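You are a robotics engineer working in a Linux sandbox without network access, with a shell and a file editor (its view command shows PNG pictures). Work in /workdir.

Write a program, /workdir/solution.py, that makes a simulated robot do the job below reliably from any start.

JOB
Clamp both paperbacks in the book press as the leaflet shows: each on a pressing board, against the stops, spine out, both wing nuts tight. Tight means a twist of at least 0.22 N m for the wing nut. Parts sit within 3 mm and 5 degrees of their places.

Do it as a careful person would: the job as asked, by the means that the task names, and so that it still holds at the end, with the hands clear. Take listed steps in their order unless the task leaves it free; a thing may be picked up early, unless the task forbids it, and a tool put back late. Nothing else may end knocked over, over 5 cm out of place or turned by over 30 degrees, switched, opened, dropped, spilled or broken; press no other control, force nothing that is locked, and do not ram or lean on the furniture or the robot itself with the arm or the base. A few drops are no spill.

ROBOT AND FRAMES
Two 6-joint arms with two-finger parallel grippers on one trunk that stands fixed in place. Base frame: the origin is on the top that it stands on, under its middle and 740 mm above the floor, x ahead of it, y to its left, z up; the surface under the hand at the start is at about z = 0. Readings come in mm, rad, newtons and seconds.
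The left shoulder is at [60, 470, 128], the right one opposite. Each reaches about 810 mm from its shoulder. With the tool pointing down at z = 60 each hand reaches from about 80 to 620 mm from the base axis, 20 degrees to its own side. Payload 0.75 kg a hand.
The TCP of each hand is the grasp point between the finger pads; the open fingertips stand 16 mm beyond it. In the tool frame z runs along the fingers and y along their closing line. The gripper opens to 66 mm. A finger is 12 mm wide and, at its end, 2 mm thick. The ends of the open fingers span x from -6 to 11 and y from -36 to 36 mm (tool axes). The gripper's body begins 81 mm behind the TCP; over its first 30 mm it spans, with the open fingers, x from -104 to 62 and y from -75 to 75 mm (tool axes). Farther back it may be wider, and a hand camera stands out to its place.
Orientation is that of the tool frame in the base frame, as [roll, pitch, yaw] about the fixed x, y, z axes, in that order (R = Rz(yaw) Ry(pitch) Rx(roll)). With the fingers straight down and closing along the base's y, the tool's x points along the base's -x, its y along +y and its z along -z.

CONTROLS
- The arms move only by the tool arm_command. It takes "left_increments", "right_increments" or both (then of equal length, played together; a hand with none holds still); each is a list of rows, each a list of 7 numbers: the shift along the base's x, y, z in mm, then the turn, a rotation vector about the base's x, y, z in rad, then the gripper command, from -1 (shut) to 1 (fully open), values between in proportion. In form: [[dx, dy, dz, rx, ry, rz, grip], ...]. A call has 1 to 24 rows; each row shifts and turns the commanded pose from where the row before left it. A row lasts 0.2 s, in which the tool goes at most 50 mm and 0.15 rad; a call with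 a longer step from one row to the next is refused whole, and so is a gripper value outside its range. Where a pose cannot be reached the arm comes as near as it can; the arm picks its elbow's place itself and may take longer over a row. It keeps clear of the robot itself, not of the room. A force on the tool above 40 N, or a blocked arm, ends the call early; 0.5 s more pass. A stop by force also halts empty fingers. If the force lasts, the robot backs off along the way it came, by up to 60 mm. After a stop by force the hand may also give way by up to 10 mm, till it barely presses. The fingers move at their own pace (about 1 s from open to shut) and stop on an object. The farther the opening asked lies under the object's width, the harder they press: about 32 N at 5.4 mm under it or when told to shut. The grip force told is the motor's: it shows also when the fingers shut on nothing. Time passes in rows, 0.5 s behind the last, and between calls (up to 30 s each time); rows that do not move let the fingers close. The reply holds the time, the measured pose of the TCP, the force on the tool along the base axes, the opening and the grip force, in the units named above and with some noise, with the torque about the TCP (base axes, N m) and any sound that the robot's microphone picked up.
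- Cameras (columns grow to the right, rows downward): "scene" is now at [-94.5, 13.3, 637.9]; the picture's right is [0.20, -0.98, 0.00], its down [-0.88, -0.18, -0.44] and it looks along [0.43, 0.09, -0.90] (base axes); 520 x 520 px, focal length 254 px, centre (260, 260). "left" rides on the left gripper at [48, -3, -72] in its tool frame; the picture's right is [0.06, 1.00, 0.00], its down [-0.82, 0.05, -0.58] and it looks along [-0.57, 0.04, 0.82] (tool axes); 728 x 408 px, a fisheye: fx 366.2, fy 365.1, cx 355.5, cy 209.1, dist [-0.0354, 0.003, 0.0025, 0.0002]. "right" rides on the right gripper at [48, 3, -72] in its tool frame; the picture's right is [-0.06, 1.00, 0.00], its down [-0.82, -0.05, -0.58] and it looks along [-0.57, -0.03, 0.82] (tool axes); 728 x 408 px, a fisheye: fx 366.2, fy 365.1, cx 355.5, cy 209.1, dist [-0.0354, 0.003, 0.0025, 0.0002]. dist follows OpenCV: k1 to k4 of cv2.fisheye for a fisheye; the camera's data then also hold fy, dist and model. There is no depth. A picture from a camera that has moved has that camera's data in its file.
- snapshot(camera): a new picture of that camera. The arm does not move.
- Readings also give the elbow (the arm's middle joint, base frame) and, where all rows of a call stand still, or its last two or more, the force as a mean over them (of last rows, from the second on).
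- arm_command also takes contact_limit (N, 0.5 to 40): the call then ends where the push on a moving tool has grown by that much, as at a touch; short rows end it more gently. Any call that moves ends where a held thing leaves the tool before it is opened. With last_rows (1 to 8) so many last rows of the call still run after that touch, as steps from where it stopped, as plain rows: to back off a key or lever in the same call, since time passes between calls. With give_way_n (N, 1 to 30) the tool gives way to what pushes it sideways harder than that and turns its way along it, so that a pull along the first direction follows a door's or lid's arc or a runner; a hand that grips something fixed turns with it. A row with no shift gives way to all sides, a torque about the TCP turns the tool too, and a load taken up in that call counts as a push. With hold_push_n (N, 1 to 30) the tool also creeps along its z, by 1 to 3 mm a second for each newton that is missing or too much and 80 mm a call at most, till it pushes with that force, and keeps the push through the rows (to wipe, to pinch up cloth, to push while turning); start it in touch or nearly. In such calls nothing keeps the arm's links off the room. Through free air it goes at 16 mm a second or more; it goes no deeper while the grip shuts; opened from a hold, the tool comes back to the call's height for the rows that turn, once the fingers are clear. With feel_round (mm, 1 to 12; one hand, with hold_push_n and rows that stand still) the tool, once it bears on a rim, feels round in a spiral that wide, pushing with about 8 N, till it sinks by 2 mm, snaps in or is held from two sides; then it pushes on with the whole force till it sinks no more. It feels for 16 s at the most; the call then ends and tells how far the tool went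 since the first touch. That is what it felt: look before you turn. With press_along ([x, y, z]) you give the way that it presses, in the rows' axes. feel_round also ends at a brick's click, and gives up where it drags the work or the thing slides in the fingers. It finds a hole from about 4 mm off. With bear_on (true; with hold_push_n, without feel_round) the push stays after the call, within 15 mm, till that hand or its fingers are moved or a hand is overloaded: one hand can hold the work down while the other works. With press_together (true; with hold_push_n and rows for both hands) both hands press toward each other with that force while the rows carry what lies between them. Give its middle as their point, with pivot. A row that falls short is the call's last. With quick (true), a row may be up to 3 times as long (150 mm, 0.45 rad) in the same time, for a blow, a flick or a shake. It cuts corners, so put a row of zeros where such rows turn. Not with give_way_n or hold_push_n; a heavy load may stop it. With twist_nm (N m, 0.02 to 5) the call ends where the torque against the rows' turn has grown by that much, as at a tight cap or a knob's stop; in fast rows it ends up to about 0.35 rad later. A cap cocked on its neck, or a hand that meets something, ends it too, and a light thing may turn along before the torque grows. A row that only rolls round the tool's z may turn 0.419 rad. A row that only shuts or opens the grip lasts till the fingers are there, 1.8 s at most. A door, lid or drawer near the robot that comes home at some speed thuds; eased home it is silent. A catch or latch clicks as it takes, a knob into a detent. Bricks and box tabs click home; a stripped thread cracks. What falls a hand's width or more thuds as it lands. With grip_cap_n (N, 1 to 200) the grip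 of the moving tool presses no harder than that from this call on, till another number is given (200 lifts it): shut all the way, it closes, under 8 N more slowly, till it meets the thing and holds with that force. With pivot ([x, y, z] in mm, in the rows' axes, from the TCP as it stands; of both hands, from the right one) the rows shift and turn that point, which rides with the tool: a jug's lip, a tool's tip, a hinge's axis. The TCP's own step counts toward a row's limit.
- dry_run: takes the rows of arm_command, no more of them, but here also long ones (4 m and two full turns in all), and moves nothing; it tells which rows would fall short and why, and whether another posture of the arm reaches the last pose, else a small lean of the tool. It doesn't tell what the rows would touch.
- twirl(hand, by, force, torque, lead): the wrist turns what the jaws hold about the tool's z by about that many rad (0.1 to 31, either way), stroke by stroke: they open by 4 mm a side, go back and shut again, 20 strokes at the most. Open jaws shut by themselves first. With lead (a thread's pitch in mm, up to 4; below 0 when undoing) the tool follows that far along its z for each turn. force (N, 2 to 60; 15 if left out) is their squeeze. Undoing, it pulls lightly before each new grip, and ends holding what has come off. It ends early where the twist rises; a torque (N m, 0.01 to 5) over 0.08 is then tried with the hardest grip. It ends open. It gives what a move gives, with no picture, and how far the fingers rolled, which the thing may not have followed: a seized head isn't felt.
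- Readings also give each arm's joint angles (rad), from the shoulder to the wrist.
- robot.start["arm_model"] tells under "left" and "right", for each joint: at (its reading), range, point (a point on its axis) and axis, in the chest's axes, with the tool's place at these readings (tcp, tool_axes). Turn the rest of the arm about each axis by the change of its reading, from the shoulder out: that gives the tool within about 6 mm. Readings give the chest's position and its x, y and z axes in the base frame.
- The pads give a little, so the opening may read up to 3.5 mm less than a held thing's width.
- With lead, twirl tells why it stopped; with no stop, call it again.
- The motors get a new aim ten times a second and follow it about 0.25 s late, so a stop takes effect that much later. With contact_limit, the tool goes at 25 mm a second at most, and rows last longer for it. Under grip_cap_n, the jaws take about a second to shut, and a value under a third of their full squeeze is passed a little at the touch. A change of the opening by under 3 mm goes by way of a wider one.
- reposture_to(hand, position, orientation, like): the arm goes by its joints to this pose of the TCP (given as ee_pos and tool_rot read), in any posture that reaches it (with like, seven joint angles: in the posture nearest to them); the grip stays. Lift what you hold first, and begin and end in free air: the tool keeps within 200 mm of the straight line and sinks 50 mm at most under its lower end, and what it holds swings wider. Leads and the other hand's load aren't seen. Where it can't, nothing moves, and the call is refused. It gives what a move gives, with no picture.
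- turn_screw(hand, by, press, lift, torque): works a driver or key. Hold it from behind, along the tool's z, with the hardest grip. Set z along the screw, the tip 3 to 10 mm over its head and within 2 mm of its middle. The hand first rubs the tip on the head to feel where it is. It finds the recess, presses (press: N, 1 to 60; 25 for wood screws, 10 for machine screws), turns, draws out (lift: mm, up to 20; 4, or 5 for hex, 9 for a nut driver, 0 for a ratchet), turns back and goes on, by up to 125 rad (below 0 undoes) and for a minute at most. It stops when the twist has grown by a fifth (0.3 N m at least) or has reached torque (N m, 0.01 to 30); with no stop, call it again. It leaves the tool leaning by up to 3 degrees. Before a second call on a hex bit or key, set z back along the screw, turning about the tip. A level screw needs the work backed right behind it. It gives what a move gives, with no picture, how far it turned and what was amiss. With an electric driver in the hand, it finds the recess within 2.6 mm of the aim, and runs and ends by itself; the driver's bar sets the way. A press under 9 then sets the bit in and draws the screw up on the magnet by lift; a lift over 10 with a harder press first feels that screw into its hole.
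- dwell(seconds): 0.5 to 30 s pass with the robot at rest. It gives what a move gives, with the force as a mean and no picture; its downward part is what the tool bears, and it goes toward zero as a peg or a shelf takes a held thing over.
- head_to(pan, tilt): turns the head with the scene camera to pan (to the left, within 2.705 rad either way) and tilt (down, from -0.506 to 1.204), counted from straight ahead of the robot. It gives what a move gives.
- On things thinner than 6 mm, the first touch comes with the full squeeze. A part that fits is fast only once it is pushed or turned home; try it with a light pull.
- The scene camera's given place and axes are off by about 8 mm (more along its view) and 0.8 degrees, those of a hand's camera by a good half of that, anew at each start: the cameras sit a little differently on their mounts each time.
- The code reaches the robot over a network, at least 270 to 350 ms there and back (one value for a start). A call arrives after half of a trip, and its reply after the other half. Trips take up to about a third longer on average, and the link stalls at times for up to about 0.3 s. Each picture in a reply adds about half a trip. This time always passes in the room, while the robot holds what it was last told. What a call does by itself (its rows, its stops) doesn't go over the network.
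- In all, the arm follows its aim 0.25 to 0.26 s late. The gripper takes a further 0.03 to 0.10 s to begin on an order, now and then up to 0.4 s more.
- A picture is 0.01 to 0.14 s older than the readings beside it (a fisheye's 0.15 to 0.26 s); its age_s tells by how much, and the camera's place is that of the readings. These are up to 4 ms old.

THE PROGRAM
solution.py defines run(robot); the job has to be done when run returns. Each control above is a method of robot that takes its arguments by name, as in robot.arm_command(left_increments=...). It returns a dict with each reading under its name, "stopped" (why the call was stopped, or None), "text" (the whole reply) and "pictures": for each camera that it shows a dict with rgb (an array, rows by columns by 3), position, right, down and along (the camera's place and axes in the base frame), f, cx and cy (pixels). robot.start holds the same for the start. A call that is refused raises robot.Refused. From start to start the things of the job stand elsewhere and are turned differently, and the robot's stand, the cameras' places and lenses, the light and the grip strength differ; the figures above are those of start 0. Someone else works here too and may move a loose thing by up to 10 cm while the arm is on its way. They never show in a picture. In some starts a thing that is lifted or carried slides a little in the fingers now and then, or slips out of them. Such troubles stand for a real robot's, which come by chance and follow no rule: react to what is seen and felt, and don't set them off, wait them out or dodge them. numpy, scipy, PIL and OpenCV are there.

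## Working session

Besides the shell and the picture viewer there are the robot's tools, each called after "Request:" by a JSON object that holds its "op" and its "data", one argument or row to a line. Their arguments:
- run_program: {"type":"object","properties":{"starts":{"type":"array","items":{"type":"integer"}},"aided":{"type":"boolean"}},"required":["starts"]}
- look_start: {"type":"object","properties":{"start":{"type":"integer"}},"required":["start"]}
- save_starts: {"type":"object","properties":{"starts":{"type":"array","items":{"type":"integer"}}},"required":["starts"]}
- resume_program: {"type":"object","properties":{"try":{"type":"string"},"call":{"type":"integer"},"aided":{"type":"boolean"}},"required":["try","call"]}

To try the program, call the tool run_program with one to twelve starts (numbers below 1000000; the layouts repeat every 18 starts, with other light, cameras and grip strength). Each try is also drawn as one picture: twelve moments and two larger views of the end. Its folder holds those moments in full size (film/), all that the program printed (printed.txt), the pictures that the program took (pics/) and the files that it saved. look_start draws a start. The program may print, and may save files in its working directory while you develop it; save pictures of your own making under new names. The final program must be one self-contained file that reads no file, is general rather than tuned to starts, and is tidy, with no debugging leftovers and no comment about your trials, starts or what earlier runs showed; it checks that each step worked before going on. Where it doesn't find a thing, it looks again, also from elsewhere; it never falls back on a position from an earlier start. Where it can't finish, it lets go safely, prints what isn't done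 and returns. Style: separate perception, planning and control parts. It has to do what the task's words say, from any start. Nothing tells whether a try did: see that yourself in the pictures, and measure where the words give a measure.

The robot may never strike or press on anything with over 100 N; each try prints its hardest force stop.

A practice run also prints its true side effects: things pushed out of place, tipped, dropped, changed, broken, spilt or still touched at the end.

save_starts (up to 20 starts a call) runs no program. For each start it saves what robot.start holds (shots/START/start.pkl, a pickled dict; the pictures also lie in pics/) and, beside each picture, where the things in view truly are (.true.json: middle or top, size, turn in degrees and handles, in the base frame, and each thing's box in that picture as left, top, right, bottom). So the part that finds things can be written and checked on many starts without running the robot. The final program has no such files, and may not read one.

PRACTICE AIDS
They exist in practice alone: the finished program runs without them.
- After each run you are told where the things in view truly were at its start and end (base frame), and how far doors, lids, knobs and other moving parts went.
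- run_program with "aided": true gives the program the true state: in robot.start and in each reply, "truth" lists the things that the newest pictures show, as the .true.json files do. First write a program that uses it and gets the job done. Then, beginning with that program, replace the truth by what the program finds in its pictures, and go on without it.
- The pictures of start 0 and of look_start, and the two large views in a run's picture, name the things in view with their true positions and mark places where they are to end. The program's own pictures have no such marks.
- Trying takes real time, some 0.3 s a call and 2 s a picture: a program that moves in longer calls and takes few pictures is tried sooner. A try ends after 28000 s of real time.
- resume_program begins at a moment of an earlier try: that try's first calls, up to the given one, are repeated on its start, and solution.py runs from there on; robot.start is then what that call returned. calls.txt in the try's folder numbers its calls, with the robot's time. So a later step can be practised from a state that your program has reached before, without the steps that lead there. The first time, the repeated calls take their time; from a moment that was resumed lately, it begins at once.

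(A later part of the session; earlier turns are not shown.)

```bash
cd /workdir; for s in 0 6; do echo == $s; grep -E "SWUNG|DROPPED|PLAN|NOROUTE|STOPPED|EXAMINE|hold |CLEAR left|SLIDE|DRAG" runs/045_start$s/log.txt | cut -c1-150 | head -42; done; for s in 4 9 15; do echo == $s;  grep -E "DROPPED|EXAMINE|SLIDE|DRAG" runs/045_start$s/log.txt | cut -c1-150 | head; done
```

```text
== 0
[ 27] PLAN pressing board places 0 0.0s ('left', 'grasp', [0], 'final', array([ 179.3,  137.6,   56. ,    0.1,    0. , -177.3]))
[ 39] hold left at [242.1 479.4  72.6]  F [  3.8   1.4 -10.2] T [ 0.02 -0.39  0.05] gap 39.3 32.0
[ 43] SWUNG {'at': 0.15388242994161666, 'n': 5, 'cap': 3.4716783623365393} [263.8 455.5 264.7]
[ 46] CLEAR left at [265.8 140.8 358.7]  F [-10.7  15.3 -19. ] T [-0.29 -0.18  0.04] gap 39.4 30.8
[ 48] hold left at [249.9 164.5 381.7]  F [  9.9 -16.9  14.2] T [-0.38 -0.15 -0.01] gap 39.4 30.7
[ 57] PLAN pressing board places 0 0.0s ('left', 'grasp', [], 'final', array([ 40., 300.,   8.,   0.,   0.,   0.]))
[ 59] STOPPED arm_command stopped in row 24 (left hand): the force on the tool passed its limit at 40 N (the readings are from after the stop); the co
[ 59] CLEAR left at [ 57.5 299.  212.5]  F [-0.5  3.9 -8.6] T [-0.33  0.06  0.02] gap 39.4 32.2
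[ 61] hold left at [ 57.8 297.3 242.2]  F [ 0.   7.4 -9.5] T [-0.41  0.   -0.05] gap 39.5 32.0
[ 70] PLAN pressing board places 0 0.0s ('left', 'grasp', [], 'final', array([ 40., 300.,   8.,   0.,   0.,   0.]))
[ 72] STOPPED arm_command stopped in row 24 (left hand): the force on the tool passed its limit at 40 N (the readings are from after the stop); the co
[ 72] CLEAR left at [ 46.7 300.5 208.2]  F [-1.2  1.3  5. ] T [ 0.05 -0.08  0.07] gap 39.8 32.2
[ 74] hold left at [ 47.2 300.  232.6]  F [ -0.4   5.9 -10.3] T [-0.38  0.01 -0.02] gap 39.7 32.0
[ 83] PLAN pressing board places 0 0.0s ('left', 'grasp', [], 'final', array([ 40., 300.,   8.,   0.,   0.,   0.]))
[ 85] STOPPED arm_command stopped in row 24 (left hand): the force on the tool passed its limit at 40 N (the readings are from after the stop); the co
[ 85] CLEAR left at [ 47.7 300.4 207.4]  F [-3.2  2.4  6.6] T [ 0.02 -0.07  0.05] gap 39.8 32.1
[ 87] hold left at [ 48.7 301.2 231.7]  F [  1.5   7.2 -10.5] T [-0.39  0.12 -0.01] gap 39.7 31.7
[ 96] PLAN pressing board places 0 0.0s ('left', 'grasp', [], 'final', array([ 40., 300.,   8.,   0.,   0.,   0.]))
[ 99] STOPPED arm_command stopped in row 4 (left hand): the force on the tool passed its limit at 40 N (the readings are from after the stop); the com
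[ 99] CLEAR left at [ 28.8 299.3 194.8]  F [-1.   1.2 -9.2] T [-0.38 -0.04  0.03] gap 39.7 32.4
[101] hold left at [ 29.  298.4 223.6]  F [ 1.2  3.4 -9.5] T [-0.4  -0.01  0.  ] gap 39.6 31.5
[111] PLAN pressing board places 0 0.0s ('left', 'grasp', [], 'final', array([ 40., 300.,   8.,   0.,   0.,   0.]))
[115] hold left at [-49.3 300.1  26.9]  F [ 0.3 -0.7  8. ] T [ 0.32 -0.46 -0.07] gap 39.6 32.2
[121] EXAMINE [ 38.9 300.3  12.5] [('press', [29, 299, 4], 180, '-0.00 1.00'), ('press', [356, 383, 27], -94, '-0.01 1.00')]
[121] PLAN pressing board places 0 0.0s ('left', 'grasp', [1], 'final', array([ 179.1,  137.9,   55.9,    0.1,    0. , -177.5]))
[133] hold left at [118.  301.6  54.7]  F [  1.3  -1.6 -11.8] T [-0.39 -0.11  0.  ] gap 39.4 32.4
[137] hold left at [266.2 139.2 321.5]  F [ -9.7  13.3 -15.8] T [-0.27 -0.41  0.07] gap 39.4 32.0
[139] hold left at [264.9 217.4 173.3]  F [  9.  -11.8   3.3] T [0.32 0.13 0.03] gap 39.4 32.3
[142] hold left at [270.   66.7 172.8]  F [-7.  14.  -4.4] T [ 0.32  0.09 -0.05] gap 39.4 31.3
[145] hold left at [266.6 142.4 203.2]  F [-7.9 10.2 -5.1] T [0.38 0.   0.01] gap 39.4 31.7
[147] hold left at [267.7 139.6 164.1]  F [ 0.5 -1.5  5.9] T [0.38 0.05 0.02] gap 39.4 31.8
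[152] hold left at [266.  141.7 145. ]  F [ 7.  -9.5  2.8] T [ 0.26  0.19 -0.01] gap 39.4 32.0
[154] hold left at [265.9 141.5 141.3]  F [ 3.4 -4.  -0.1] T [0.2  0.15 0.03] gap 39.4 32.1
[156] hold left at [268.5 141.  119. ]  F [ 1.1 -1.   6.2] T [0.41 0.18 0.01] gap 39.4 31.9
[158] hold left at [266.4 141.2 113.8]  F [-2.9  3.3 -1.2] T [-0.01 -0.15 -0.04] gap 39.4 31.7
[160] hold left at [268.4 141.1  86.5]  F [0.2 1.  5.1] T [ 0.38  0.13 -0.04] gap 39.4 31.8
[162] hold left at [268.5 141.2  70.1]  F [ 1.5 -0.9  6.5] T [ 0.41  0.07 -0.03] gap 39.4 31.7
[164] hold left at [266.8 141.7  65.3]  F [-1.   1.5  0.2] T [-0.03 -0.16 -0.04] gap 39.4 31.9
== 6
[ 29] PLAN green paperback places 0 0.2s None
[ 32] PLAN green paperback places 716 0.5s ('right', 'grasp', [2], 'via', array([130. ,  60. ,  52.5, -69.3, -69.3,  69.3]))
[ 44] hold right at [ 397.7 -189.2  141.7]  F [ -0.2  -1.  -10.9] T [ 0.2  -0.32 -0.11] gap 19.8 32.9
[ 47] hold right at [126.9  59.9 144.7]  F [0.3 4.6 2.6] T [-0.33 -0.04  0.02] gap 19.4 32.4
[ 53] PLAN green paperback places 0 0.0s ('left', 'grasp', [10], 'final', array([ 219.5,   27. ,   98.3,  -24.8,   35.4, -105.6]))
[ 66] hold left at [130.1  60.6 126.6]  F [ -0.4   0.8 -11.9] T [-0.4  -0.03 -0.05] gap 19.6 32.5
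[ 68] DROPPED green paperback near [273.6 125.5 345.8]
[ 68] CLEAR left at [273.6 125.5 345.8]  F [-11.   19.  -18.6] T [-0.4  -0.1  -0.02] gap 49.7 0.1
[ 80] EXAMINE [255.2 201.5  30. ] [('green', [267, 200, 25], -8, '-0.01 -0.98')]
[ 80] PLAN green paperback places 0 0.0s None
[ 84] PLAN green paperback places 710 0.1s None
[ 92] STOPPED arm_command stopped in row 6 (left hand): the force on the tool passed its limit at 40 N (the readings are from after the stop); the com
[ 92] CLEAR left at [226.1 251.8  54.4]  F [ 2.3 -5.4 -1. ] T [ 0.1  -0.25  0.2 ] gap 45.0 0.0
[100] PLAN green paperback places 0 0.0s None
[102] PLAN green paperback places 2578 0.4s None
[110] STOPPED arm_command stopped in row 7 (left hand): the force on the tool passed its limit at 40 N (the readings are from after the stop); the com
[110] CLEAR left at [228.5 243.9  53.1]  F [-0.2 -4.4 -0.8] T [ 0.04 -0.26  0.2 ] gap 45.0 0.0
[118] PLAN green paperback places 0 0.0s None
[120] PLAN green paperback places 2536 0.4s None
[132] hold left at [270.8 233.4 111.3]  F [ -0.8  -0.7 -14. ] T [-0.03 -0.37  0.28] gap 19.5 33.0
[135] PLAN green paperback places 5188 1.0s ('left', 'grasp', [], 'via', array([-20. , 120. ,  52.5, -90. ,  -0. ,  -0. ]))
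[138] hold left at [-23.7 117.5 146.3]  F [ 0.6 -2.6  4.6] T [0.47 0.01 0.  ] gap 19.5 32.9
[146] EXAMINE [-20.5 119.7  52.5] []
[149] EXAMINE [-20.5 119.7  52.5] [('green', [-22, 124, 54], 0, '0.09 0.01')]
[149] PLAN green paperback places 0 0.1s ('left', 'grasp', [11], 'final', array([ 218.7,   20.8,   98.4,  -24.5,   34.7, -103.9]))
[160] hold left at [-20.5 123.4 128.9]  F [ -0.2  -0.1 -11.9] T [-0.37  0.1  -0.18] gap 19.3 33.2
[160] NOROUTE left 0.26 [186.5  33.3 183.9]
[160] NOROUTE left 0.00 [186.5  33.3 183.9]
[160] CLEAR left at [-20.5 123.4 128.9]  F [ -0.2  -0.1 -11.9] T [-0.37  0.1  -0.18] gap 19.3 33.2
[163] hold left at [-20.7 123.2 155.5]  F [  0.3  -0.9 -11.5] T [-0.32  0.21 -0.19] gap 19.3 33.0
[169] PLAN green paperback places 0 0.0s ('left', 'grasp', [], 'final', array([ 218.9,   20.4,   98.3,  -24.4,   34.7, -103.9]))
[173] hold left at [187.3  32.5 182. ]  F [-0.3 -2.   5.2] T [ 0.24 -0.03  0.4 ] gap 19.3 32.5
== 4
[ 47] DROPPED green paperback near [282.6 -39.9 263.6]
[ 58] EXAMINE [304.3  -3.7  64.9] [('green', [310, -5, 59], 111, '-0.07 0.02')]
== 9
[ 44] DROPPED green paperback near [ 313.4 -200.5  257.3]
[ 55] EXAMINE [ 395.7 -171.2   56.7] [('green', [390, -150, 47], 180, '0.01 0.97')]
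[ 87] EXAMINE [  9.8 118.7  52.5] [('green', [2, 117, 44], 0, '-0.05 0.00')]
== 15
[ 43] DROPPED green paperback near [327.2 -11.6 184.2]
[ 53] EXAMINE [314.4   5.5  67.1] [('green', [348, 30, 35], 153, '0.25 0.96')]
[ 82] EXAMINE [130.7 -30.6  52.5] [('green', [129, -30, 53], 120, '-0.00 0.00')]
```

```bash
cd /workdir; ls; wc -l src/*.py; cat mk.sh; ls runs | tail -12
```

```text
__pycache__
dev
mk.sh
mock.sh
pics
runs
shots
solution.py
src
start0
tab.py
   130 src/a_geom.py
   105 src/b2_things.py
   245 src/b_parts.py
   382 src/c_vision.py
    72 src/d_kin.py
   151 src/e2_eyes.py
   141 src/e_world.py
   106 src/f_drive.py
   140 src/g_route.py
    79 src/h_hand.py
   339 src/i_plan.py
   348 src/j_skills.py
   415 src/k_job.py
  2653 total
#!/bin/bash
cd /workdir; cat src/a_geom.py src/b_parts.py src/b2_things.py src/c_vision.py src/e_world.py src/e2_eyes.py src/d_kin.py src/g_route.py src/i_plan.py src/f_drive.py src/h_hand.py src/j_skills.py src/k_job.py dev/dbg.py "$@" > solution.py; python -m py_compile solution.py
044_start2
044_start4
044_start5
044_start7
044_start9
045_start0
045_start10
045_start14
045_start15
045_start4
045_start6
045_start9
```

```bash
cd /workdir; cat src/j_skills.py
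```

```text
# ============================================================================
# Control: finding, taking and setting down things
# ============================================================================

class Handler:
    """Knows the things on the table and gets any of them into a hand that can put it in its place."""

    def __init__(self, robot):
        self.link = Link(robot)
        self.world = World({hand: Drive(self.link, hand) for hand in HANDS})
        self.eyes, self.router = Eyes(self.link, self.world), Router(self.world)
        self.planner = Planner(self.world, self.router)
        self.hands = {hand: Hand(hand, self.world, self.router) for hand in HANDS}
        self.press, self.leaflet = Thing("press", press_shape(), [shift(0, 0, 0)]), Thing("leaflet", leaflet_shape())
        self.boards, self.nuts = [make_board(), make_board()], [make_nut(), make_nut()]
        self.books, self.platen = [make_book("green"), make_book("pink")], make_platen()
        self.kinds = [[self.press], self.boards, self.books[:1], self.books[1:], [self.platen], self.nuts]
        self.rack, self.clutter, self.grasps = Thing("parts holder", rack_shape()), Thing("clutter", Shape()), {}

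    @property
    def stack(self):
        """The press and what lies in it."""
        return [self.press] + [thing for thing, carrier in self.world.carrier.items() if carrier is self.press]

    @property
    def stack_top(self):
        return BED + sum(PLATEN_THICK if thing is self.platen else np.ptp(thing.shape.bounds[:, 2])
                         for thing in self.stack[1:] if thing not in self.nuts)

    def kind_of(self, thing):
        return next(kind for kind in self.kinds if thing in kind)

    def middle_of(self, thing):
        return carry(self.world.pose(thing), thing.shape.bounds.mean(0))

    def use(self, name):
        """Gives a hand the room to work in."""
        self.hands[HANDS[name == "left"]].park()
        return self.hands[name]

    def park(self):
        for hand in self.hands.values():
            hand.park()

    def scan(self, pan=0.0, tilt=1.0):
        """Brings all loose things up to date from a scene picture, with the hands out of the way."""
        world = self.world
        self.park()
        self.link.call("head_to", pan=pan, tilt=tilt)
        picture = self.eyes.picture("scene")
        for kind in self.kinds:
            for thing in kind:
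                loose = thing in world.values and thing not in world.carrier
                if loose and not self.eyes.see(picture, thing) and thing not in (self.press, *self.nuts):
                    world.forget(thing)
            self.eyes.find(picture, kind)
        if self.rack not in world.values and all(book in world.values for book in self.books):
            rack = rack_under(*map(world.pose, self.books))
            if rack is not None:
                world.place(self.rack, rack, (12, 12, 0.5), (0.2, 0.2, 3))
                self.eyes.see(picture, self.rack, roving=False)
        camera = world.camera("scene", picture)
        leaflet = find_leaflet(picture, camera)
        if leaflet is not None:
            world.place(self.leaflet, leaflet, 10, 3)
        if not pan:
            nuts = [nut for nut in self.nuts if nut in world.values and not self.eyes.vague(nut)]
            self.clutter.shape = clutter_shape(picture, camera, self.eyes.bare_table(picture, 1, nuts), world.values.get(self.leaflet))
            world.place(self.clutter, np.eye(4), 10, 3)
            self.planner.bare = self.eyes.bare_table(picture, 3, nuts)
        return picture

    def search(self, thing):
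        """Looks round with the head, then with the hands, till the thing is known."""
        for pan, tilt in ((0.0, 1.0), (0.5, 1.0), (-0.5, 1.0), (0.0, 1.2)):
            if not self.confirm(thing):
                picture = self.scan(pan, tilt)
                self.eyes.find(picture, self.kind_of(thing), [self.stack_top])
                for place in blobs(picture, self.world.camera("scene", picture), thing.shape, 30, thing in self.books):
                    if not self.confirm(thing):
                        self.examine(thing, place, 280, [self.world.tool(nearer_hand(place))])
        places = [np.array([x, y, 0]) for x, y in itertools.product((400, 200, 560, 40), (-280, -80, 120, 340))]
        round_press = [self.middle_of(self.press)] * 2 if self.press in self.world.values else []
        for place in round_press + self.eyes.refuted[thing.name][::-1] + places:
            if not self.confirm(thing):
                self.examine(thing, place, 330, [self.world.tool(nearer_hand(place))])
        require(self.confirm(thing), f"the {thing.name} isn't to be seen")

    def confirm(self, thing):
        """Tells whether a thing is known, after closer looks if it was only vaguely seen."""
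        for _ in range(3):
            if self.eyes.vague(thing):
                self.look_closer(thing)
        return thing in self.world.values

    def look_closer(self, thing):
        """Finds a loose thing anew with a hand's camera. Where two looks show none, the scene camera is no more believed."""
        point, views, self.eyes.doubtful[thing] = self.middle_of(thing), [], True
        for _ in range(2):
            self.examine(thing, point, 170 + 0.75 * np.ptp(thing.shape.bounds[:, 0]), views)
            if thing in self.world.values and not self.eyes.vague(thing):
                return
            views.append(self.world.tool(nearer_hand(point)))
        self.eyes.refuted[thing.name].append(point)

    def examine(self, thing, point, distance, unlike=()):
        """Looks for a thing with a hand's camera, in place of any vague idea of its kind; it may lie askew on something."""
        name, kind = nearer_hand(point), self.kind_of(thing)
        aimed = self.view(name, point, distance, unlike)
        for other in filter(self.eyes.vague, kind):
            self.world.forget(other)
        if aimed:
            picture = self.eyes.picture(name)
            by_press = self.press in self.world.values and np.hypot(*(point - self.middle_of(self.press))[:2]) < 150
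            if thing in self.books:
                self.eyes.find(picture, kind, [4.0, 30.0] + [self.stack_top] * int(by_press), askew=6.0)
            else:
                self.eyes.find(picture, kind, [4.0, 22.0, BED, self.stack_top])
                self.eyes.find(picture, [thing], np.arange(8, STUD_TOP + 1 if by_press else 30, 14), askew=6.0)

    def view(self, name, point, distance, unlike=()):
        """Aims a hand's camera at a point, if it can."""
        tool = self.planner.viewpoint(name, point, distance, unlike)
        if tool is not None:
            hand = self.use(name)
            hand.travel(tool)
            hand.drive.open_to(Drive.OPEN)
        return tool is not None

    def inspect(self, hand, thing):
        """Makes sure of where a thing is, from elsewhere if need be; tells whether the first look did."""
        views = []
        for name in (hand.name, hand.name, *HANDS):
            if views and not self.view(name, self.middle_of(thing), 230, views):
                continue
            if all(self.eyes.look(name, thing, besides=[other for other in self.stack if other is not thing])):
                return not views
            views.append(self.world.tool(name))
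        self.world.forget(thing)
        raise Trouble(f"the {thing.name} isn't where it was put")

    def calibrate(self):
        """Finds each arm's and camera's errors by looking at the press from several sides."""
        world, press = self.world, self.press
        for name in HANDS:
            self.eyes.check_fingers(name)
        self.search(press)
        world.place(press, levelled(world.pose(press), 0), (30, 30, 0.4), (0.15, 0.15, 5))
        for name in HANDS:
            views, seen = [], 0
            for thing in [press, self.platen, *self.boards, press] * 2:
                while seen < 4 and thing in world.values and self.view(name, self.middle_of(thing), 290, views):
                    views.append(world.tool(name))
                    if not all(self.eyes.look(name, thing)):
                        break
                    seen += 1
            require(seen, f"the {name} hand's camera sees nothing that it knows")

    def fetch(self, thing, targets):
        """Takes a thing so that a hand can bring it to one of the targets; returns the hand and that target."""
        for _ in range(10):
            leg = self.first_leg(thing, targets)
            hand = self.use(leg.hand)
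            if (self.world.holder(thing) or self.take(hand, thing, leg.grasp)) and leg.stop:
                if leg.final:
                    return hand, leg.stop.poses[0]
                self.planner.awkward.append(leg.stop.poses[0][:3, 3])
                self.set_down(hand, leg.stop.poses[0])
                self.planner.awkward.pop()
        raise Trouble(f"the {thing.name} doesn't stay where it was")

    def first_leg(self, thing, targets):
        """The way straight to a target, else to a place for another grasp; a thing may be taken there anyhow."""
        self.search(thing)
        holder = self.world.holder(thing)
        makeshift = holder and not self.grasps[holder].width
        leg = not makeshift and self.planner.next_leg(thing, targets())
        if not leg and (not makeshift or thing in self.books):
            places = self.free_places(thing)
            self.search(thing)
            leg = self.planner.next_leg(thing, targets(), places, regrasp=bool(makeshift))
        if not leg and thing in self.boards and holder:
            self.let_dangle(self.hands[holder])
            leg = self.planner.laying_leg(thing, self.free_places(thing))
        if not leg and thing in self.books and not holder:
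            thing.stands = upright(thing)
            leg = self.planner.scoop(thing, self.world.pose(thing)) or self.slide_out(thing)
        if not leg and thing in self.nuts:
            leg = self.planner.makeshift_leg(thing, self.eyes.bare_table(self.scan(), 7))
        if not leg and not holder:
            self.world.place(thing, self.world.pose(thing), 10, 5)
            self.look_closer(thing)
        require(leg, f"no hand can bring the {thing.name} to its place")
        return leg

    def slide_out(self, book):
        """Slides a lying book towards the table's near edge till a hand can take it; returns that leg, or None."""
        picture = self.scan(0.0, 1.2)
        self.router.table_edge = table_edge(picture, self.world.camera("scene", picture))
        self.search(book)
        bare = self.eyes.bare_table(picture, 1, [book])
        for _ in range(20):
            start, way = self.middle_of(book), self.planner.slide(book, bare)
            arrived = np.linalg.norm(way) < 7 or start[0] < self.router.table_edge + EDGE_MARGIN + 2 and abs(way[1]) < 20
            if not arrived:
                self.drag(book, way)
                if (self.middle_of(book) - start) @ way < 0.15 * way @ way:
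                    self.planner.awkward.append(start + way)
            leg = (arrived or self.middle_of(book)[2] > 20) and self.planner.scoop(book, self.world.pose(book))
            if leg or arrived:
                return leg
        return None

    def drag(self, book, way):
        """Presses the fingertips on a lying book and draws it along, if a hand can."""
        name, tool = self.planner.dragger(book, way)
        if not name:
            return
        hand, propped = self.use(name), self.middle_of(book)[2] > 16
        hand.travel(shift(30 * Z) @ tool)
        hand.drive.open_to(DRAG_GAP)
        hand.glide(shift(5 * Z) @ tool)
        hand.glide(tool, pace=2.0, touching=True, push=-18 * Z)
        hand.glide(shift(way) @ hand.pose, pace=6.0, touching=True, push=-18 * Z)
        self.world.place(book, shift(0.8 * way) @ self.world.pose(book), (20, 20, 2), (2, 2, 8))
        hand.lift(70)
        hand.drive.open_to(Drive.OPEN)
        if propped or not all(self.eyes.look(name, book)):
            self.look_closer(book)
            self.search(book)

    def free_places(self, thing):
        """Where a thing may stand for a while: on the bare table, and a nut also on the platen's handle."""
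        places = self.planner.free_places(thing, self.eyes.bare_table(self.scan(), 7), thing.stands)
        if self.world.holder(thing):
            places += [stop_at(shift(8 * Z) @ place.poses[0], 2 * Planner.REGRASP) for place in places]
        if thing in self.nuts and self.platen in self.stack:
            handle = self.world.pose(self.platen)
            places += [stop_at(handle @ flat(x, 0, HANDLE_TOP, yaw), 2 * Planner.REGRASP, 24)
                       for x in (-35, 0, 35) for yaw in np.arange(0, 360, 15) * DEG]
        return places

    def reach_for(self, hand, thing, grasp):
        """Shuts the fingers on a thing, looking on the way; gives up if it isn't where the grasp was planned."""
        world, planned = self.world, self.world.pose(thing)
        beside = [self.rack] * (thing in self.nuts and self.rack in world.values)
        for back in (110, 45, 24):
            tool = world.pose(thing) @ grasp.pose @ shift(-back * Z)
            if back > 30:
                hand.travel(tool)
            else:
                hand.settle(tool, 2.0, 2)
            hand.drive.open_to(grasp.opening)
            picture = self.eyes.picture(hand.name)
            if not self.eyes.see(picture, thing):
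                world.forget(thing)
                self.eyes.find(picture, self.kind_of(thing))
                return False
            for other in beside:
                self.eyes.see(picture, other, roving=False)
            distance, angle = separation(planned, world.pose(thing))
            if distance > 35 or angle > 0.35 or not self.planner.serves(thing, stop_at(world.pose(thing)), hand.name, grasp, -2.0):
                return False
        hand.settle(world.pose(thing) @ grasp.pose, 1.2, 3)
        hand.drive.open_to(0)
        fits = abs(hand.drive.gap - grasp.width + 1) < 3.5 if grasp.width else hand.drive.gap > 1
        require(fits, f"the fingers missed the {thing.name}")
        return True

    def take(self, hand, thing, grasp):
        """Grasps a thing and lifts it, unless it is in the press; tells whether it was there."""
        stowed = thing in self.stack
        try:
            if not self.reach_for(hand, thing, grasp):
                return False
        except Trouble:
            thing.shun(grasp)
            raise
        self.grasps[hand.name], thing.dangles = grasp, False
        if grasp.held is None:
            in_tool = inverse(hand.pose) @ self.world.pose(thing)
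            self.world.place(thing, shift(-carry(in_tool, grasp.pose[:3, 3])[1] * Y) @ in_tool, 1.5, 2.0, hand.name)
        else:
            self.world.place(thing, inverse(grasp.held), 7.0, 5.0, hand.name)
        if not stowed:
            self.raise_clear(hand, 40 if grasp.held is None else SCOOP_RISE)
        self.check_hold(hand)
        return True

    def among_studs(self, thing):
        pose, press = self.world.pose(thing), self.world.pose(self.press)
        return np.hypot(*(pose - press)[:2, 3]) < 180 and clearance(thing.shape, pose, self.press.shape, press) < 10

    def raise_clear(self, hand, least):
        """Lifts the held thing by at least so much, and over the studs if it is among them."""
        thing = self.world.held(hand.name)
        over_studs = STUD_TOP + 10 - lowest(thing.shape, self.world.pose(thing))
        hand.lift(max(least, self.among_studs(thing) * over_studs), pace=8.0)

    def let_dangle(self, hand):
        """Gives up knowing how far the held board has swung down, and lifts it till it hangs free."""
        board, grasp = self.world.held(hand.name), self.grasps[hand.name]
        self.grasps[hand.name], board.dangles = grasp._replace(width=0), True
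        self.world.place(board, inverse(grasp.pose), 5, 5, hand.name)
        hand.lift(max(STUD_TOP + 20 + BOARD_REACH - hand.pose[2, 3], 0), pace=8.0)

    def has_hold(self, hand):
        return hand.drive.gap > max(self.grasps[hand.name].width - 5, 1.0)

    def check_hold(self, hand, besides=(), *sought):
        """Makes sure that a hand still has its thing, and sees how it lies in the fingers."""
        thing = self.world.held(hand.name)
        require(self.has_hold(hand), f"the {thing.name} slipped out")
        if thing.dangles:
            return
        before = self.world.values[thing]
        seen = self.eyes.look(hand.name, thing, *sought, besides=besides)
        if thing in self.boards:
            if not seen[0] and not self.among_studs(thing):
                self.let_dangle(hand)
            require(not thing.dangles and separation(before, self.world.values[thing])[1] < 20 * DEG, "the board swings in the fingers")

    def set_down(self, hand, pose):
        """Stands the held thing on what is below this pose; a dangling board goes down round its far end."""
        thing = self.world.held(hand.name)
        if thing.dangles:
            arc = [hand.holding_at(swung(shift(8 * Z) @ pose, self.world.values[thing], angle * DEG)) for angle in range(90, -1, -10)]
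            hand.travel(shift(25 * Z) @ arc[0])
            hand.glide(*arc, pace=8.0, touching=True)
        else:
            hand.travel(hand.holding_at(shift(40 * Z) @ pose))
        self.check_hold(hand)
        hand.settle(hand.holding_at(shift(8 * Z) @ pose), 1.5, 3)
        hand.glide(hand.holding_at(shift(-1.5 * Z) @ pose), pace=3.0, touching=True)
        self.let_go(hand)
        self.world.place(thing, shift(*(self.world.pose(thing) - pose)[:2, 3], 0) @ pose, (2, 2, 0.7), (0.7, 0.7, 3))
        hand.withdraw(40)
        if not self.grasps[hand.name].width:
            self.look_closer(thing)
        elif not all(self.eyes.look(hand.name, thing)):
            self.world.forget(thing)

    def let_go(self, hand):
        thing = self.world.held(hand.name)
        self.world.place(thing, self.world.pose(thing), 3, 3)
        hand.drive.open_to(self.grasps[hand.name].opening)
```

```bash
cd /workdir; cat src/k_job.py
```

```text
# ============================================================================
# The job
# ============================================================================

class Job(Handler):
    """The leaflet's steps. Each can be taken up again from wherever it broke off."""

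    SNUG, TIGHT = 0.24, 0.48

    def in_press(self, thing):
        return inverse(self.world.pose(self.press)) @ self.world.pose(thing)

    def on_press(self, hand, pose):
        """The tool pose that brings the held thing to a pose in the press's frame."""
        return hand.holding_at(self.world.pose(self.press) @ pose)

    def stow(self, thing, pose=None):
        """Takes a thing to lie in the press from now on."""
        self.world.place(thing, self.in_press(thing) if pose is None else pose, (1.5, 1.5, 1), 1, self.press)

    def adopt(self, thing):
        """Has a close look at a thing that was found in the press, and takes it to belong there."""
        name = nearer_hand(self.middle_of(thing))
        self.view(name, self.middle_of(thing), 230)
        self.inspect(self.hands[name], thing)
        self.stow(thing)

    # ---- Boards and platen

    def holes(self, plate):
        return carry(self.in_press(plate), [-STUD_X * X, STUD_X * X])

    def plate_level(self, plate):
        return self.holes(plate)[:, 2].max()

    def over_studs(self, plate):
        return np.abs(np.abs(self.holes(plate)[:, :2]) - (STUD_X, 0)).max() < 7

    def on_studs(self, thing):
        known = thing in (*self.boards, self.platen) and thing in self.world.values
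        return known and self.over_studs(thing) and BED - 6 < self.plate_level(thing) < STUD_TOP - 5

    def plate_goal(self, hand, level, x=0.0, y=0.0, twist=0.0):
        """The tool pose that has the held plate square to the press, the nearer way round."""
        yaw = np.pi * round(yaw_of(self.in_press(self.world.held(hand.name))) / np.pi)
        return self.on_press(hand, flat(x, y, level, yaw + twist))

    def rub(self, hand, level, pattern, force):
        """Rubs the held plate about while it presses down."""
        hand.trace([self.plate_goal(hand, level, *point) for point in pattern], push=-force * Z)
        self.check_hold(hand, self.stack)

    def thread_plate(self, hand, plate, seat):
        """Brings the held plate over the studs and gets their tips into its holes."""
        self.eyes.look("scene", self.press)
        yaw = np.pi * round(yaw_of(inverse(self.world.pose(self.press)) @ seat) / np.pi)
        tools = [self.router.drawn_in(hand.name, self.on_press(hand, flat(0, 0, BOARD_FLIGHT - less, yaw))) for less in (0, 40, 80)]
        _, overhead = self.planner.choose([(10 * rank, hand.name, [tool]) for rank, tool in enumerate(tools)], [plate])
        if plate in self.boards and overhead:
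            hand.lift(max(overhead[0][2, 3] - 70 - hand.pose[2, 3], 0))
            hand.travel(overhead[0])
            self.check_hold(hand, self.stack)
        for aside in (-75, 75):
            tool = self.on_press(hand, flat(0, aside, STUD_TOP + 25, yaw))
            if self.planner.choose([(0, hand.name, [tool])], [plate], margin=10.0)[0]:
                hand.travel(tool)
                self.check_hold(hand, self.stack[1:], self.press)
        hand.travel(self.on_press(hand, flat(0, 0, STUD_TOP + (14 if plate is self.platen else 55), yaw)))
        self.check_hold(hand, self.stack)
        hand.glide(self.plate_goal(hand, STUD_TOP + 14))
        self.check_hold(hand, self.stack)
        held = self.world.values[plate]
        for guess in guesses():
            require(separation(held, self.world.values[plate])[1] < 20 * DEG, f"the {plate.name} turns in the fingers")
            if not self.over_studs(plate):
                self.raise_clear(hand, 0)
            hand.settle(self.plate_goal(hand, STUD_TOP + 2.5, *guess), 0.6)
            self.rub(hand, STUD_TOP - 1, guess + wiggle(1.4), 7.0)
            if STUD_TOP - 5 < self.plate_level(plate) < STUD_TOP - 1:
                self.rub(hand, STUD_TOP - 5, guess + wiggle(1.4), 7.0)
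            if self.on_studs(plate):
                return
        raise Trouble(f"the {plate.name} doesn't go on the studs")

    def lower_plate(self, hand, plate, height):
        """Takes the held plate down the studs, rubbing it free where it sticks."""
        stuck, reached = 0, self.plate_level(plate)
        height = max(height, BED - carry(inverse(self.world.values[plate]), FINGERTIP * Z)[2])
        while reached > height + 2 + min(stuck, 3):
            require(stuck < 8, f"the {plate.name} sticks on the studs")
            level = max(reached - 30, THREAD_END if reached > THREAD_END - 2 else 0, height)
            if not stuck and reached > level + 3.5:
                hand.glide(self.plate_goal(hand, level), pace=4.0, touching=True, push=-2 * Z)
                self.check_hold(hand, self.stack)
            else:
                self.rub(hand, max(reached - 2, height), star(min(3.0 + stuck, 5.0), 2.0 * stuck), 5.0 + stuck / 2)
            before, reached = reached, self.plate_level(plate)
            stuck = stuck + 1 if reached > before - 2.5 else 0
        hand.glide(self.plate_goal(hand, reached), touching=True)

    def lies_flat(self, plate, height):
        return plate in self.stack and np.abs(self.holes(plate)[:, 2] - height).max() < 3

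    def fit_plate(self, plate, height):
        """Threads a board or the platen on both studs and lays it at this height."""
        self.search(plate)
        if self.on_studs(plate) and not self.world.holder(plate):
            self.adopt(plate)
            if self.lies_flat(plate, height):
                return
        if self.on_studs(plate) and self.world.holder(plate):
            hand = self.hands[self.world.holder(plate)]
        else:
            hand, seat = self.fetch(plate, lambda: plate_stops(self.world.pose(self.press), height))
            if not self.on_studs(plate):
                self.thread_plate(hand, plate, seat)
        self.lower_plate(hand, plate, height)
        self.let_go(hand)
        self.stow(plate, flat(0, 0, height, np.pi * round(yaw_of(self.in_press(plate)) / np.pi)))
        hand.lift(STUD_TOP + 35 - hand.pose[2, 3] + FINGERTIP)
        self.inspect(hand, plate)
        require(self.lies_flat(plate, height), f"the {plate.name} doesn't lie flat")

    # ---- Books

    def misfit(self, book, height):
        """A book's offsets from its seat along and across the press, and its turn."""
        return to_twist(inverse(book_seat(book, height)) @ self.in_press(book))[[0, 1, 5]]

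    def lay_book(self, book, height):
        """Stands a book on its fore edge on the board and lets the spine down on the lower finger.

        If only one of its ends is easy to push later, it is laid a little towards that end.
        """
        seat = self.world.pose(self.press) @ book_seat(book, height)
        tools = {side: self.planner.pusher(book, seat @ book_face(side), 6, END_GAP)[1] for side in (-1, 1)}
        aside = sum(3.0 * side for side, tool in tools.items() if tool is not None and tool[1, 2] > -0.25)
        hand, pose = self.fetch(book, lambda: book_stops(self.world.pose(self.press), book, height))
        tilt = angle_between(pose[:3, 2], Z)
        tilted, lying = (shift(aside * X) @ book_tilted(book, height, angle) for angle in (tilt, 0))
        hand.travel(self.on_press(hand, shift(35 * Z) @ tilted @ shift(-70 * Y)))
        self.eyes.look("scene", self.press, besides=[book])
        self.check_hold(hand, self.stack)
        hand.settle(self.on_press(hand, shift(18 * Z) @ tilted @ shift(-25 * Y)), 2.0, 2)
        self.check_hold(hand, self.stack)
        hand.settle(self.on_press(hand, shift(6 * Z) @ tilted), 0.8)
        self.check_hold(hand, self.stack)
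        hand.settle(self.on_press(hand, shift(4 * Z) @ tilted), 0.6)
        hand.glide(self.on_press(hand, tilted), pace=1.5, touching=True, push=-3 * Z)
        start, spread_by, press = hand.pose, (Drive.OPEN - hand.drive.gap) / 2, self.world.pose(self.press)
        self.stow(book, lying)
        self.world.doubt(book, self.world.upright(book, (3, 4, 0), (0, 0, 3)))
        hand.drive.open_to(Drive.OPEN)
        edge = np.array([0, -BOOK_WIDTH / 2, book.shape.bounds[0, 2]])
        support = carry(press @ tilted, edge - spread_by * Z)
        arc = [*np.linspace(tilt - np.arctan2(spread_by, BOOK_WIDTH), 7 * DEG, 5), -3 / BOOK_WIDTH]
        poses = [shift(carry(press @ shift(aside * X) @ book_tilted(book, height, angle), edge) - support) @ start for angle in arc]
        hand.glide(*poses[:-1], pace=4.0)
        hand.settle(poses[-2], 1.5, 2)
        hand.glide(poses[-1], pace=4.0)
        hand.settle(poses[-1], 1.5, 1)
        hand.glide(shift(-BOOK_RETREAT * (press @ tilted)[:3, 1]) @ poses[-1], pace=6.0)
        hand.lift(45)
        self.inspect(hand, book)

    def push_book(self, book, height, side, beyond):
        """Pushes a book's spine (side 0) or an end to its seat and so far beyond; tells whether a hand could."""
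        world, gap = self.world, END_GAP if side else Drive.OPEN

        def course():
            """Where the push leaves the book in the press, and how far before that the fingers may meet it."""
            (x, y, yaw), seat = self.misfit(book, height), book_seat(book, height)
            way = max(side * x if side else -y, 0) + gap / 2 * abs(yaw)
            return shift(y * Y if side else x * X) @ seat, way

        def goal(ahead, up=0.0):
            return world.pose(self.press) @ pushed @ book_face(side) @ shift(0, ahead, up) @ tool

        (pushed, way), tool = course(), np.eye(4)
        name, tool = self.planner.pusher(book, goal(0), way, gap)
        if not name:
            return False
        hand = self.use(name)
        hand.travel(goal(-way - 22, 75))
        hand.drive.open_to(Drive.OPEN)
        if not self.inspect(hand, book):
            self.use(name).travel(goal(-way - 22, 75))
        pushed, way = course()
        hand.drive.open_to(gap)
        hand.glide(goal(-way - 14, 25), goal(-way - 12))
        hand.settle(goal(-way - 6), 1.2, 3)
        hand.glide(goal(beyond - 2), pace=2.0, touching=not side)
        hand.glide(goal(beyond), pace=1.5, touching=not side)
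        hand.glide(goal(-12), goal(-22, 75))
        self.stow(book, pushed)
        world.doubt(book, world.upright(book, (3, 2, 0), (0, 0, 2)))
        hand.drive.open_to(Drive.OPEN)
        self.inspect(hand, book)
        return True

    def seat_book(self, book, height):
        """Lays a book on its board and brings it against the stops and to the middle."""
        if book in self.stack:
            self.adopt(book)
        else:
            self.lay_book(book, height)
        at_stops, beyond = np.inf, {-1: 0.0, 1: 0.0}
        for _ in range(8):
            x, y, yaw = self.misfit(book, height)
            side = np.sign(x)
            if y < max(at_stops - 1.5, -4.0) or abs(yaw) > 1.5 * DEG:
                require(self.push_book(book, height, 0, 2.0), f"no hand reaches the spine of the {book.name}")
                at_stops = self.misfit(book, height)[1]
            elif abs(x) > 1.8 and self.push_book(book, height, side, beyond[side]):
                beyond[side] = np.clip(beyond[side] + 0.7 * side * self.misfit(book, height)[0], -3, 4)
            else:
                require(abs(x) < 3.3, f"no hand reaches the end of the {book.name}")
                return
        raise Trouble(f"the {book.name} doesn't come to its place")

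    # ---- Wing nuts

    def nut_level(self, nut):
        return self.in_press(nut)[2, 3]

    def on_a_stud(self, nut):
        astray = np.hypot(*np.abs(self.in_press(nut)[:2, 3]) - (STUD_X, 0))
        return not self.world.holder(nut) and astray < 6 and self.stack_top - 8 < self.nut_level(nut) < STUD_TOP

    def start_nut(self, nut):
        """Sets a nut on the tip of a free stud."""
        taken = [np.sign(self.in_press(other)[0, 3]) for other in self.nuts if other in self.stack]
        sides = [side for side in (-1, 1) if side not in taken]
        hand, seat = self.fetch(nut, lambda: nut_stops(self.world.pose(self.press), sides))
        seat, around = levelled(inverse(self.world.pose(self.press)) @ seat, 0), [self.press, self.platen]
        side = np.sign(seat[0, 3])

        def goal(level, x=0.0, y=0.0):
            return self.on_press(hand, shift(x, y, 0) @ on_stud(side, level, yaw_of(seat)))

        hand.travel(goal(STUD_TOP + 40))
        self.check_hold(hand, around)
        hand.settle(goal(STUD_TOP + 12), 1.0)
        self.check_hold(hand, around)
        for guess in guesses()[:, :2]:
            hand.settle(goal(STUD_TOP + 3, *guess), 0.6)
            hand.trace([goal(STUD_TOP - 3, *guess + point[:2]) for point in wiggle(1.0)], push=-5 * Z)
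            self.check_hold(hand, around)
            if self.nut_level(nut) < STUD_TOP - 2.5:
                break
        require(self.nut_level(nut) < STUD_TOP - 2.5, "the wing nut doesn't go on the stud")
        hand.glide(hand.pose, touching=True)
        self.let_go(hand)
        self.stow(nut, on_stud(side, THREAD_START, yaw_of(self.in_press(nut))))
        self.world.doubt(nut, self.world.upright(nut, (0, 0, 1.5), (2, 2, 4)))
        hand.withdraw(25)
        self.inspect(hand, nut)

    def reach_nut(self, nut):
        """Sets the fingertips between the wings of a nut on its stud; returns the hand."""
        name, lean = self.planner.turner(nut)
        require(name, "no hand can turn the wing nut")
        hand = self.use(name)

        def entry():
            tools = between_wings(self.world.pose(nut), lean) @ np.array([turn(0 * Z), turn(np.pi * Z)])
            return tools[np.abs(self.world.joints_for(name, tools)[0][:, 5] + ROLL_END - np.pi / 2).argmin()]

        def wind_up():
            hand.drive.anchor()
            hand.drive.roll(self.world.joints_for(name, entry())[0][5] - hand.drive.joints[5])

        for _ in range(3):
            above = entry() @ shift(-25 * Z)
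            if separation(hand.pose, above)[0] < 10 and angle_between(hand.pose[:3, 2], above[:3, 2]) < 0.1:
                wind_up()
            else:
                hand.travel(above)
            hand.drive.open_to(STROKE_GAP)
            if self.inspect(hand, nut):
                if separation(hand.pose, entry())[1] > 0.3:
                    wind_up()
                hand.settle(entry(), 1.5, 3)
                return hand
        raise Trouble("the wing nut is out of sight")

    def turn_nut(self, nut, limit=None):
        """Gives a nut up to half a turn; with a limit by steps, and tells whether its twist reached that."""
        hand = self.reach_nut(nut)
        drive, start = hand.drive, hand.drive.joints[5]
        end = min(start + FREE_ROLL + np.pi, ROLL_END)
        if limit is None:
            reached = bool(drive.roll(end - start, 0.25, twist_nm=self.SNUG))
        else:
            stopped = drive.roll(FREE_ROLL - 10 * DEG)
            for _ in range(60):
                if stopped or drive.twist >= limit or drive.joints[5] > end - 0.1:
                    break
                stopped = drive.roll((12 if drive.twist < 0.17 else 3) * DEG * (1 if limit == self.SNUG else 0.4))
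            astray = np.hypot(*(inverse(self.world.pose(nut)) @ hand.pose @ shift(FINGERTIP * Z))[:2, 3])
            reached = drive.twist >= limit and astray < 7
        turned = max(drive.joints[5] - start - FREE_ROLL, 0)
        self.world.values[nut] = self.world.values[nut] @ flat(0, 0, -PITCH * turned / (2 * np.pi), -turned)
        self.world.doubt(nut, self.world.upright(nut, (0.1, 0.1, 0.2), (0.5, 0.5, 10)))
        if drive.roll(-0.4):
            drive.roll(-0.2)
        hand.glide(hand.pose @ shift(-24 * Z))
        return reached

    def screw_on(self, nut, height):
        """Starts a nut and runs it down to just over the platen at this height."""
        self.search(nut)
        if nut not in self.stack:
            if self.on_a_stud(nut):
                self.adopt(nut)
            else:
                self.start_nut(nut)
        for _ in range(24):
            if not self.on_a_stud(nut):
                self.world.place(nut, self.world.pose(nut), 3, 3)
                raise Trouble("the wing nut isn't on its stud")
            level = self.nut_level(nut)
            if level < height + 2.2 or (self.turn_nut(nut) and level < height + 3.5):
                return
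        raise Trouble("the wing nut doesn't run down")

    def tighten(self, height):
        """Keeps the platen level by always turning the higher nut, and raises the twist by turns."""
        for nut in self.nuts:
            if nut not in self.stack:
                self.screw_on(nut, height)
        for limit in (self.SNUG, self.TIGHT, 0.9 * self.TIGHT):
            loose = list(self.nuts)
            for _ in range(14):
                if loose:
                    nut = max(loose, key=self.nut_level)
                    if self.turn_nut(nut, limit):
                        loose.remove(nut)
            require(not loose, "a wing nut doesn't get tight")
        require(all(self.nut_level(nut) < height + 2.5 for nut in self.nuts), "a wing nut is stuck above the platen")

    # ---- The whole

    def steps(self):
        """What is to be done, in words and as calls."""
        steps, height = [("find the press", self.calibrate)], BED
        for which, board, book in zip(("first", "second"), self.boards, self.books):
            steps.append((f"put in the {which} board", functools.partial(self.fit_plate, board, height)))
            steps.append((f"put in the {book.name}", functools.partial(self.seat_book, book, height + BOARD_THICK)))
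            height += BOARD_THICK + np.ptp(book.shape.bounds[:, 2])
        steps.append(("put on the platen", functools.partial(self.fit_plate, self.platen, height)))
        for which, nut in zip(("first", "second"), self.nuts):
            steps.append((f"screw on the {which} wing nut", functools.partial(self.screw_on, nut, height + PLATEN_THICK)))
        return steps + [("tighten the wing nuts", functools.partial(self.tighten, height + PLATEN_THICK))]

    def attempt(self, step):
        """Does a step, getting clear and beginning again after trouble; tells whether it was done."""
        for _ in range(8):
            try:
                step()
                return True
            except (Trouble, np.linalg.LinAlgError) as trouble:
                print(f"Trouble: {trouble}.")
                for hand in self.hands.values():
                    with contextlib.suppress(Trouble):
                        self.get_clear(hand)
                if not any(self.on_studs(self.world.held(hand)) for hand in HANDS):
                    with contextlib.suppress(Trouble):
                        self.scan()
        return False

    def get_clear(self, hand):
        """Backs a hand out of whatever it is at; it keeps what it has a hold of."""
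        thing = self.world.held(hand.name)
        hand.drive.send(np.zeros((4, 6)))
        if thing and self.has_hold(hand):
            if not self.on_studs(thing):
                self.raise_clear(hand, 25)
            self.check_hold(hand, self.stack)
        elif separation(hand.pose, hand.home)[0] > 40:
            if thing:
                self.world.forget(thing)
            if not hand.drive.opening:
                hand.drive.open_to(min(hand.drive.gap + 14, Drive.OPEN))
            hand.withdraw(35)
            hand.lift(40)

    def leave(self):
        """Sets down what the hands still hold and takes them out of the way."""
        for hand in self.hands.values():
            thing = self.world.held(hand.name)
            if thing and not self.on_studs(thing):
                with contextlib.suppress(Trouble):
                    leg = (self.planner.laying_leg if thing.dangles else self.planner.next_leg)(thing, self.free_places(thing))
                    require(leg, f"there is no place for the {thing.name}")
                    self.set_down(hand, leg.stop.poses[0])
            if self.world.held(hand.name):
                with contextlib.suppress(Trouble):
                    hand.lift(-lowest(thing.shape, self.world.pose(thing)), pace=4.0, contact_limit=18.0)
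                self.let_go(hand)
                with contextlib.suppress(Trouble):
                    self.get_clear(hand)
        self.attempt(self.park)


def run(robot):
    job = Job(robot)
    steps = job.steps()
    try:
        while steps and job.attempt(steps[0][1]):
            steps.pop(0)
    except Exception as error:
        print(f"Broken off by {error!r}.")
    job.leave()
    print("Not done: " + ", ".join(words for words, _ in steps) + "." if steps else "Both paperbacks are clamped.")
```

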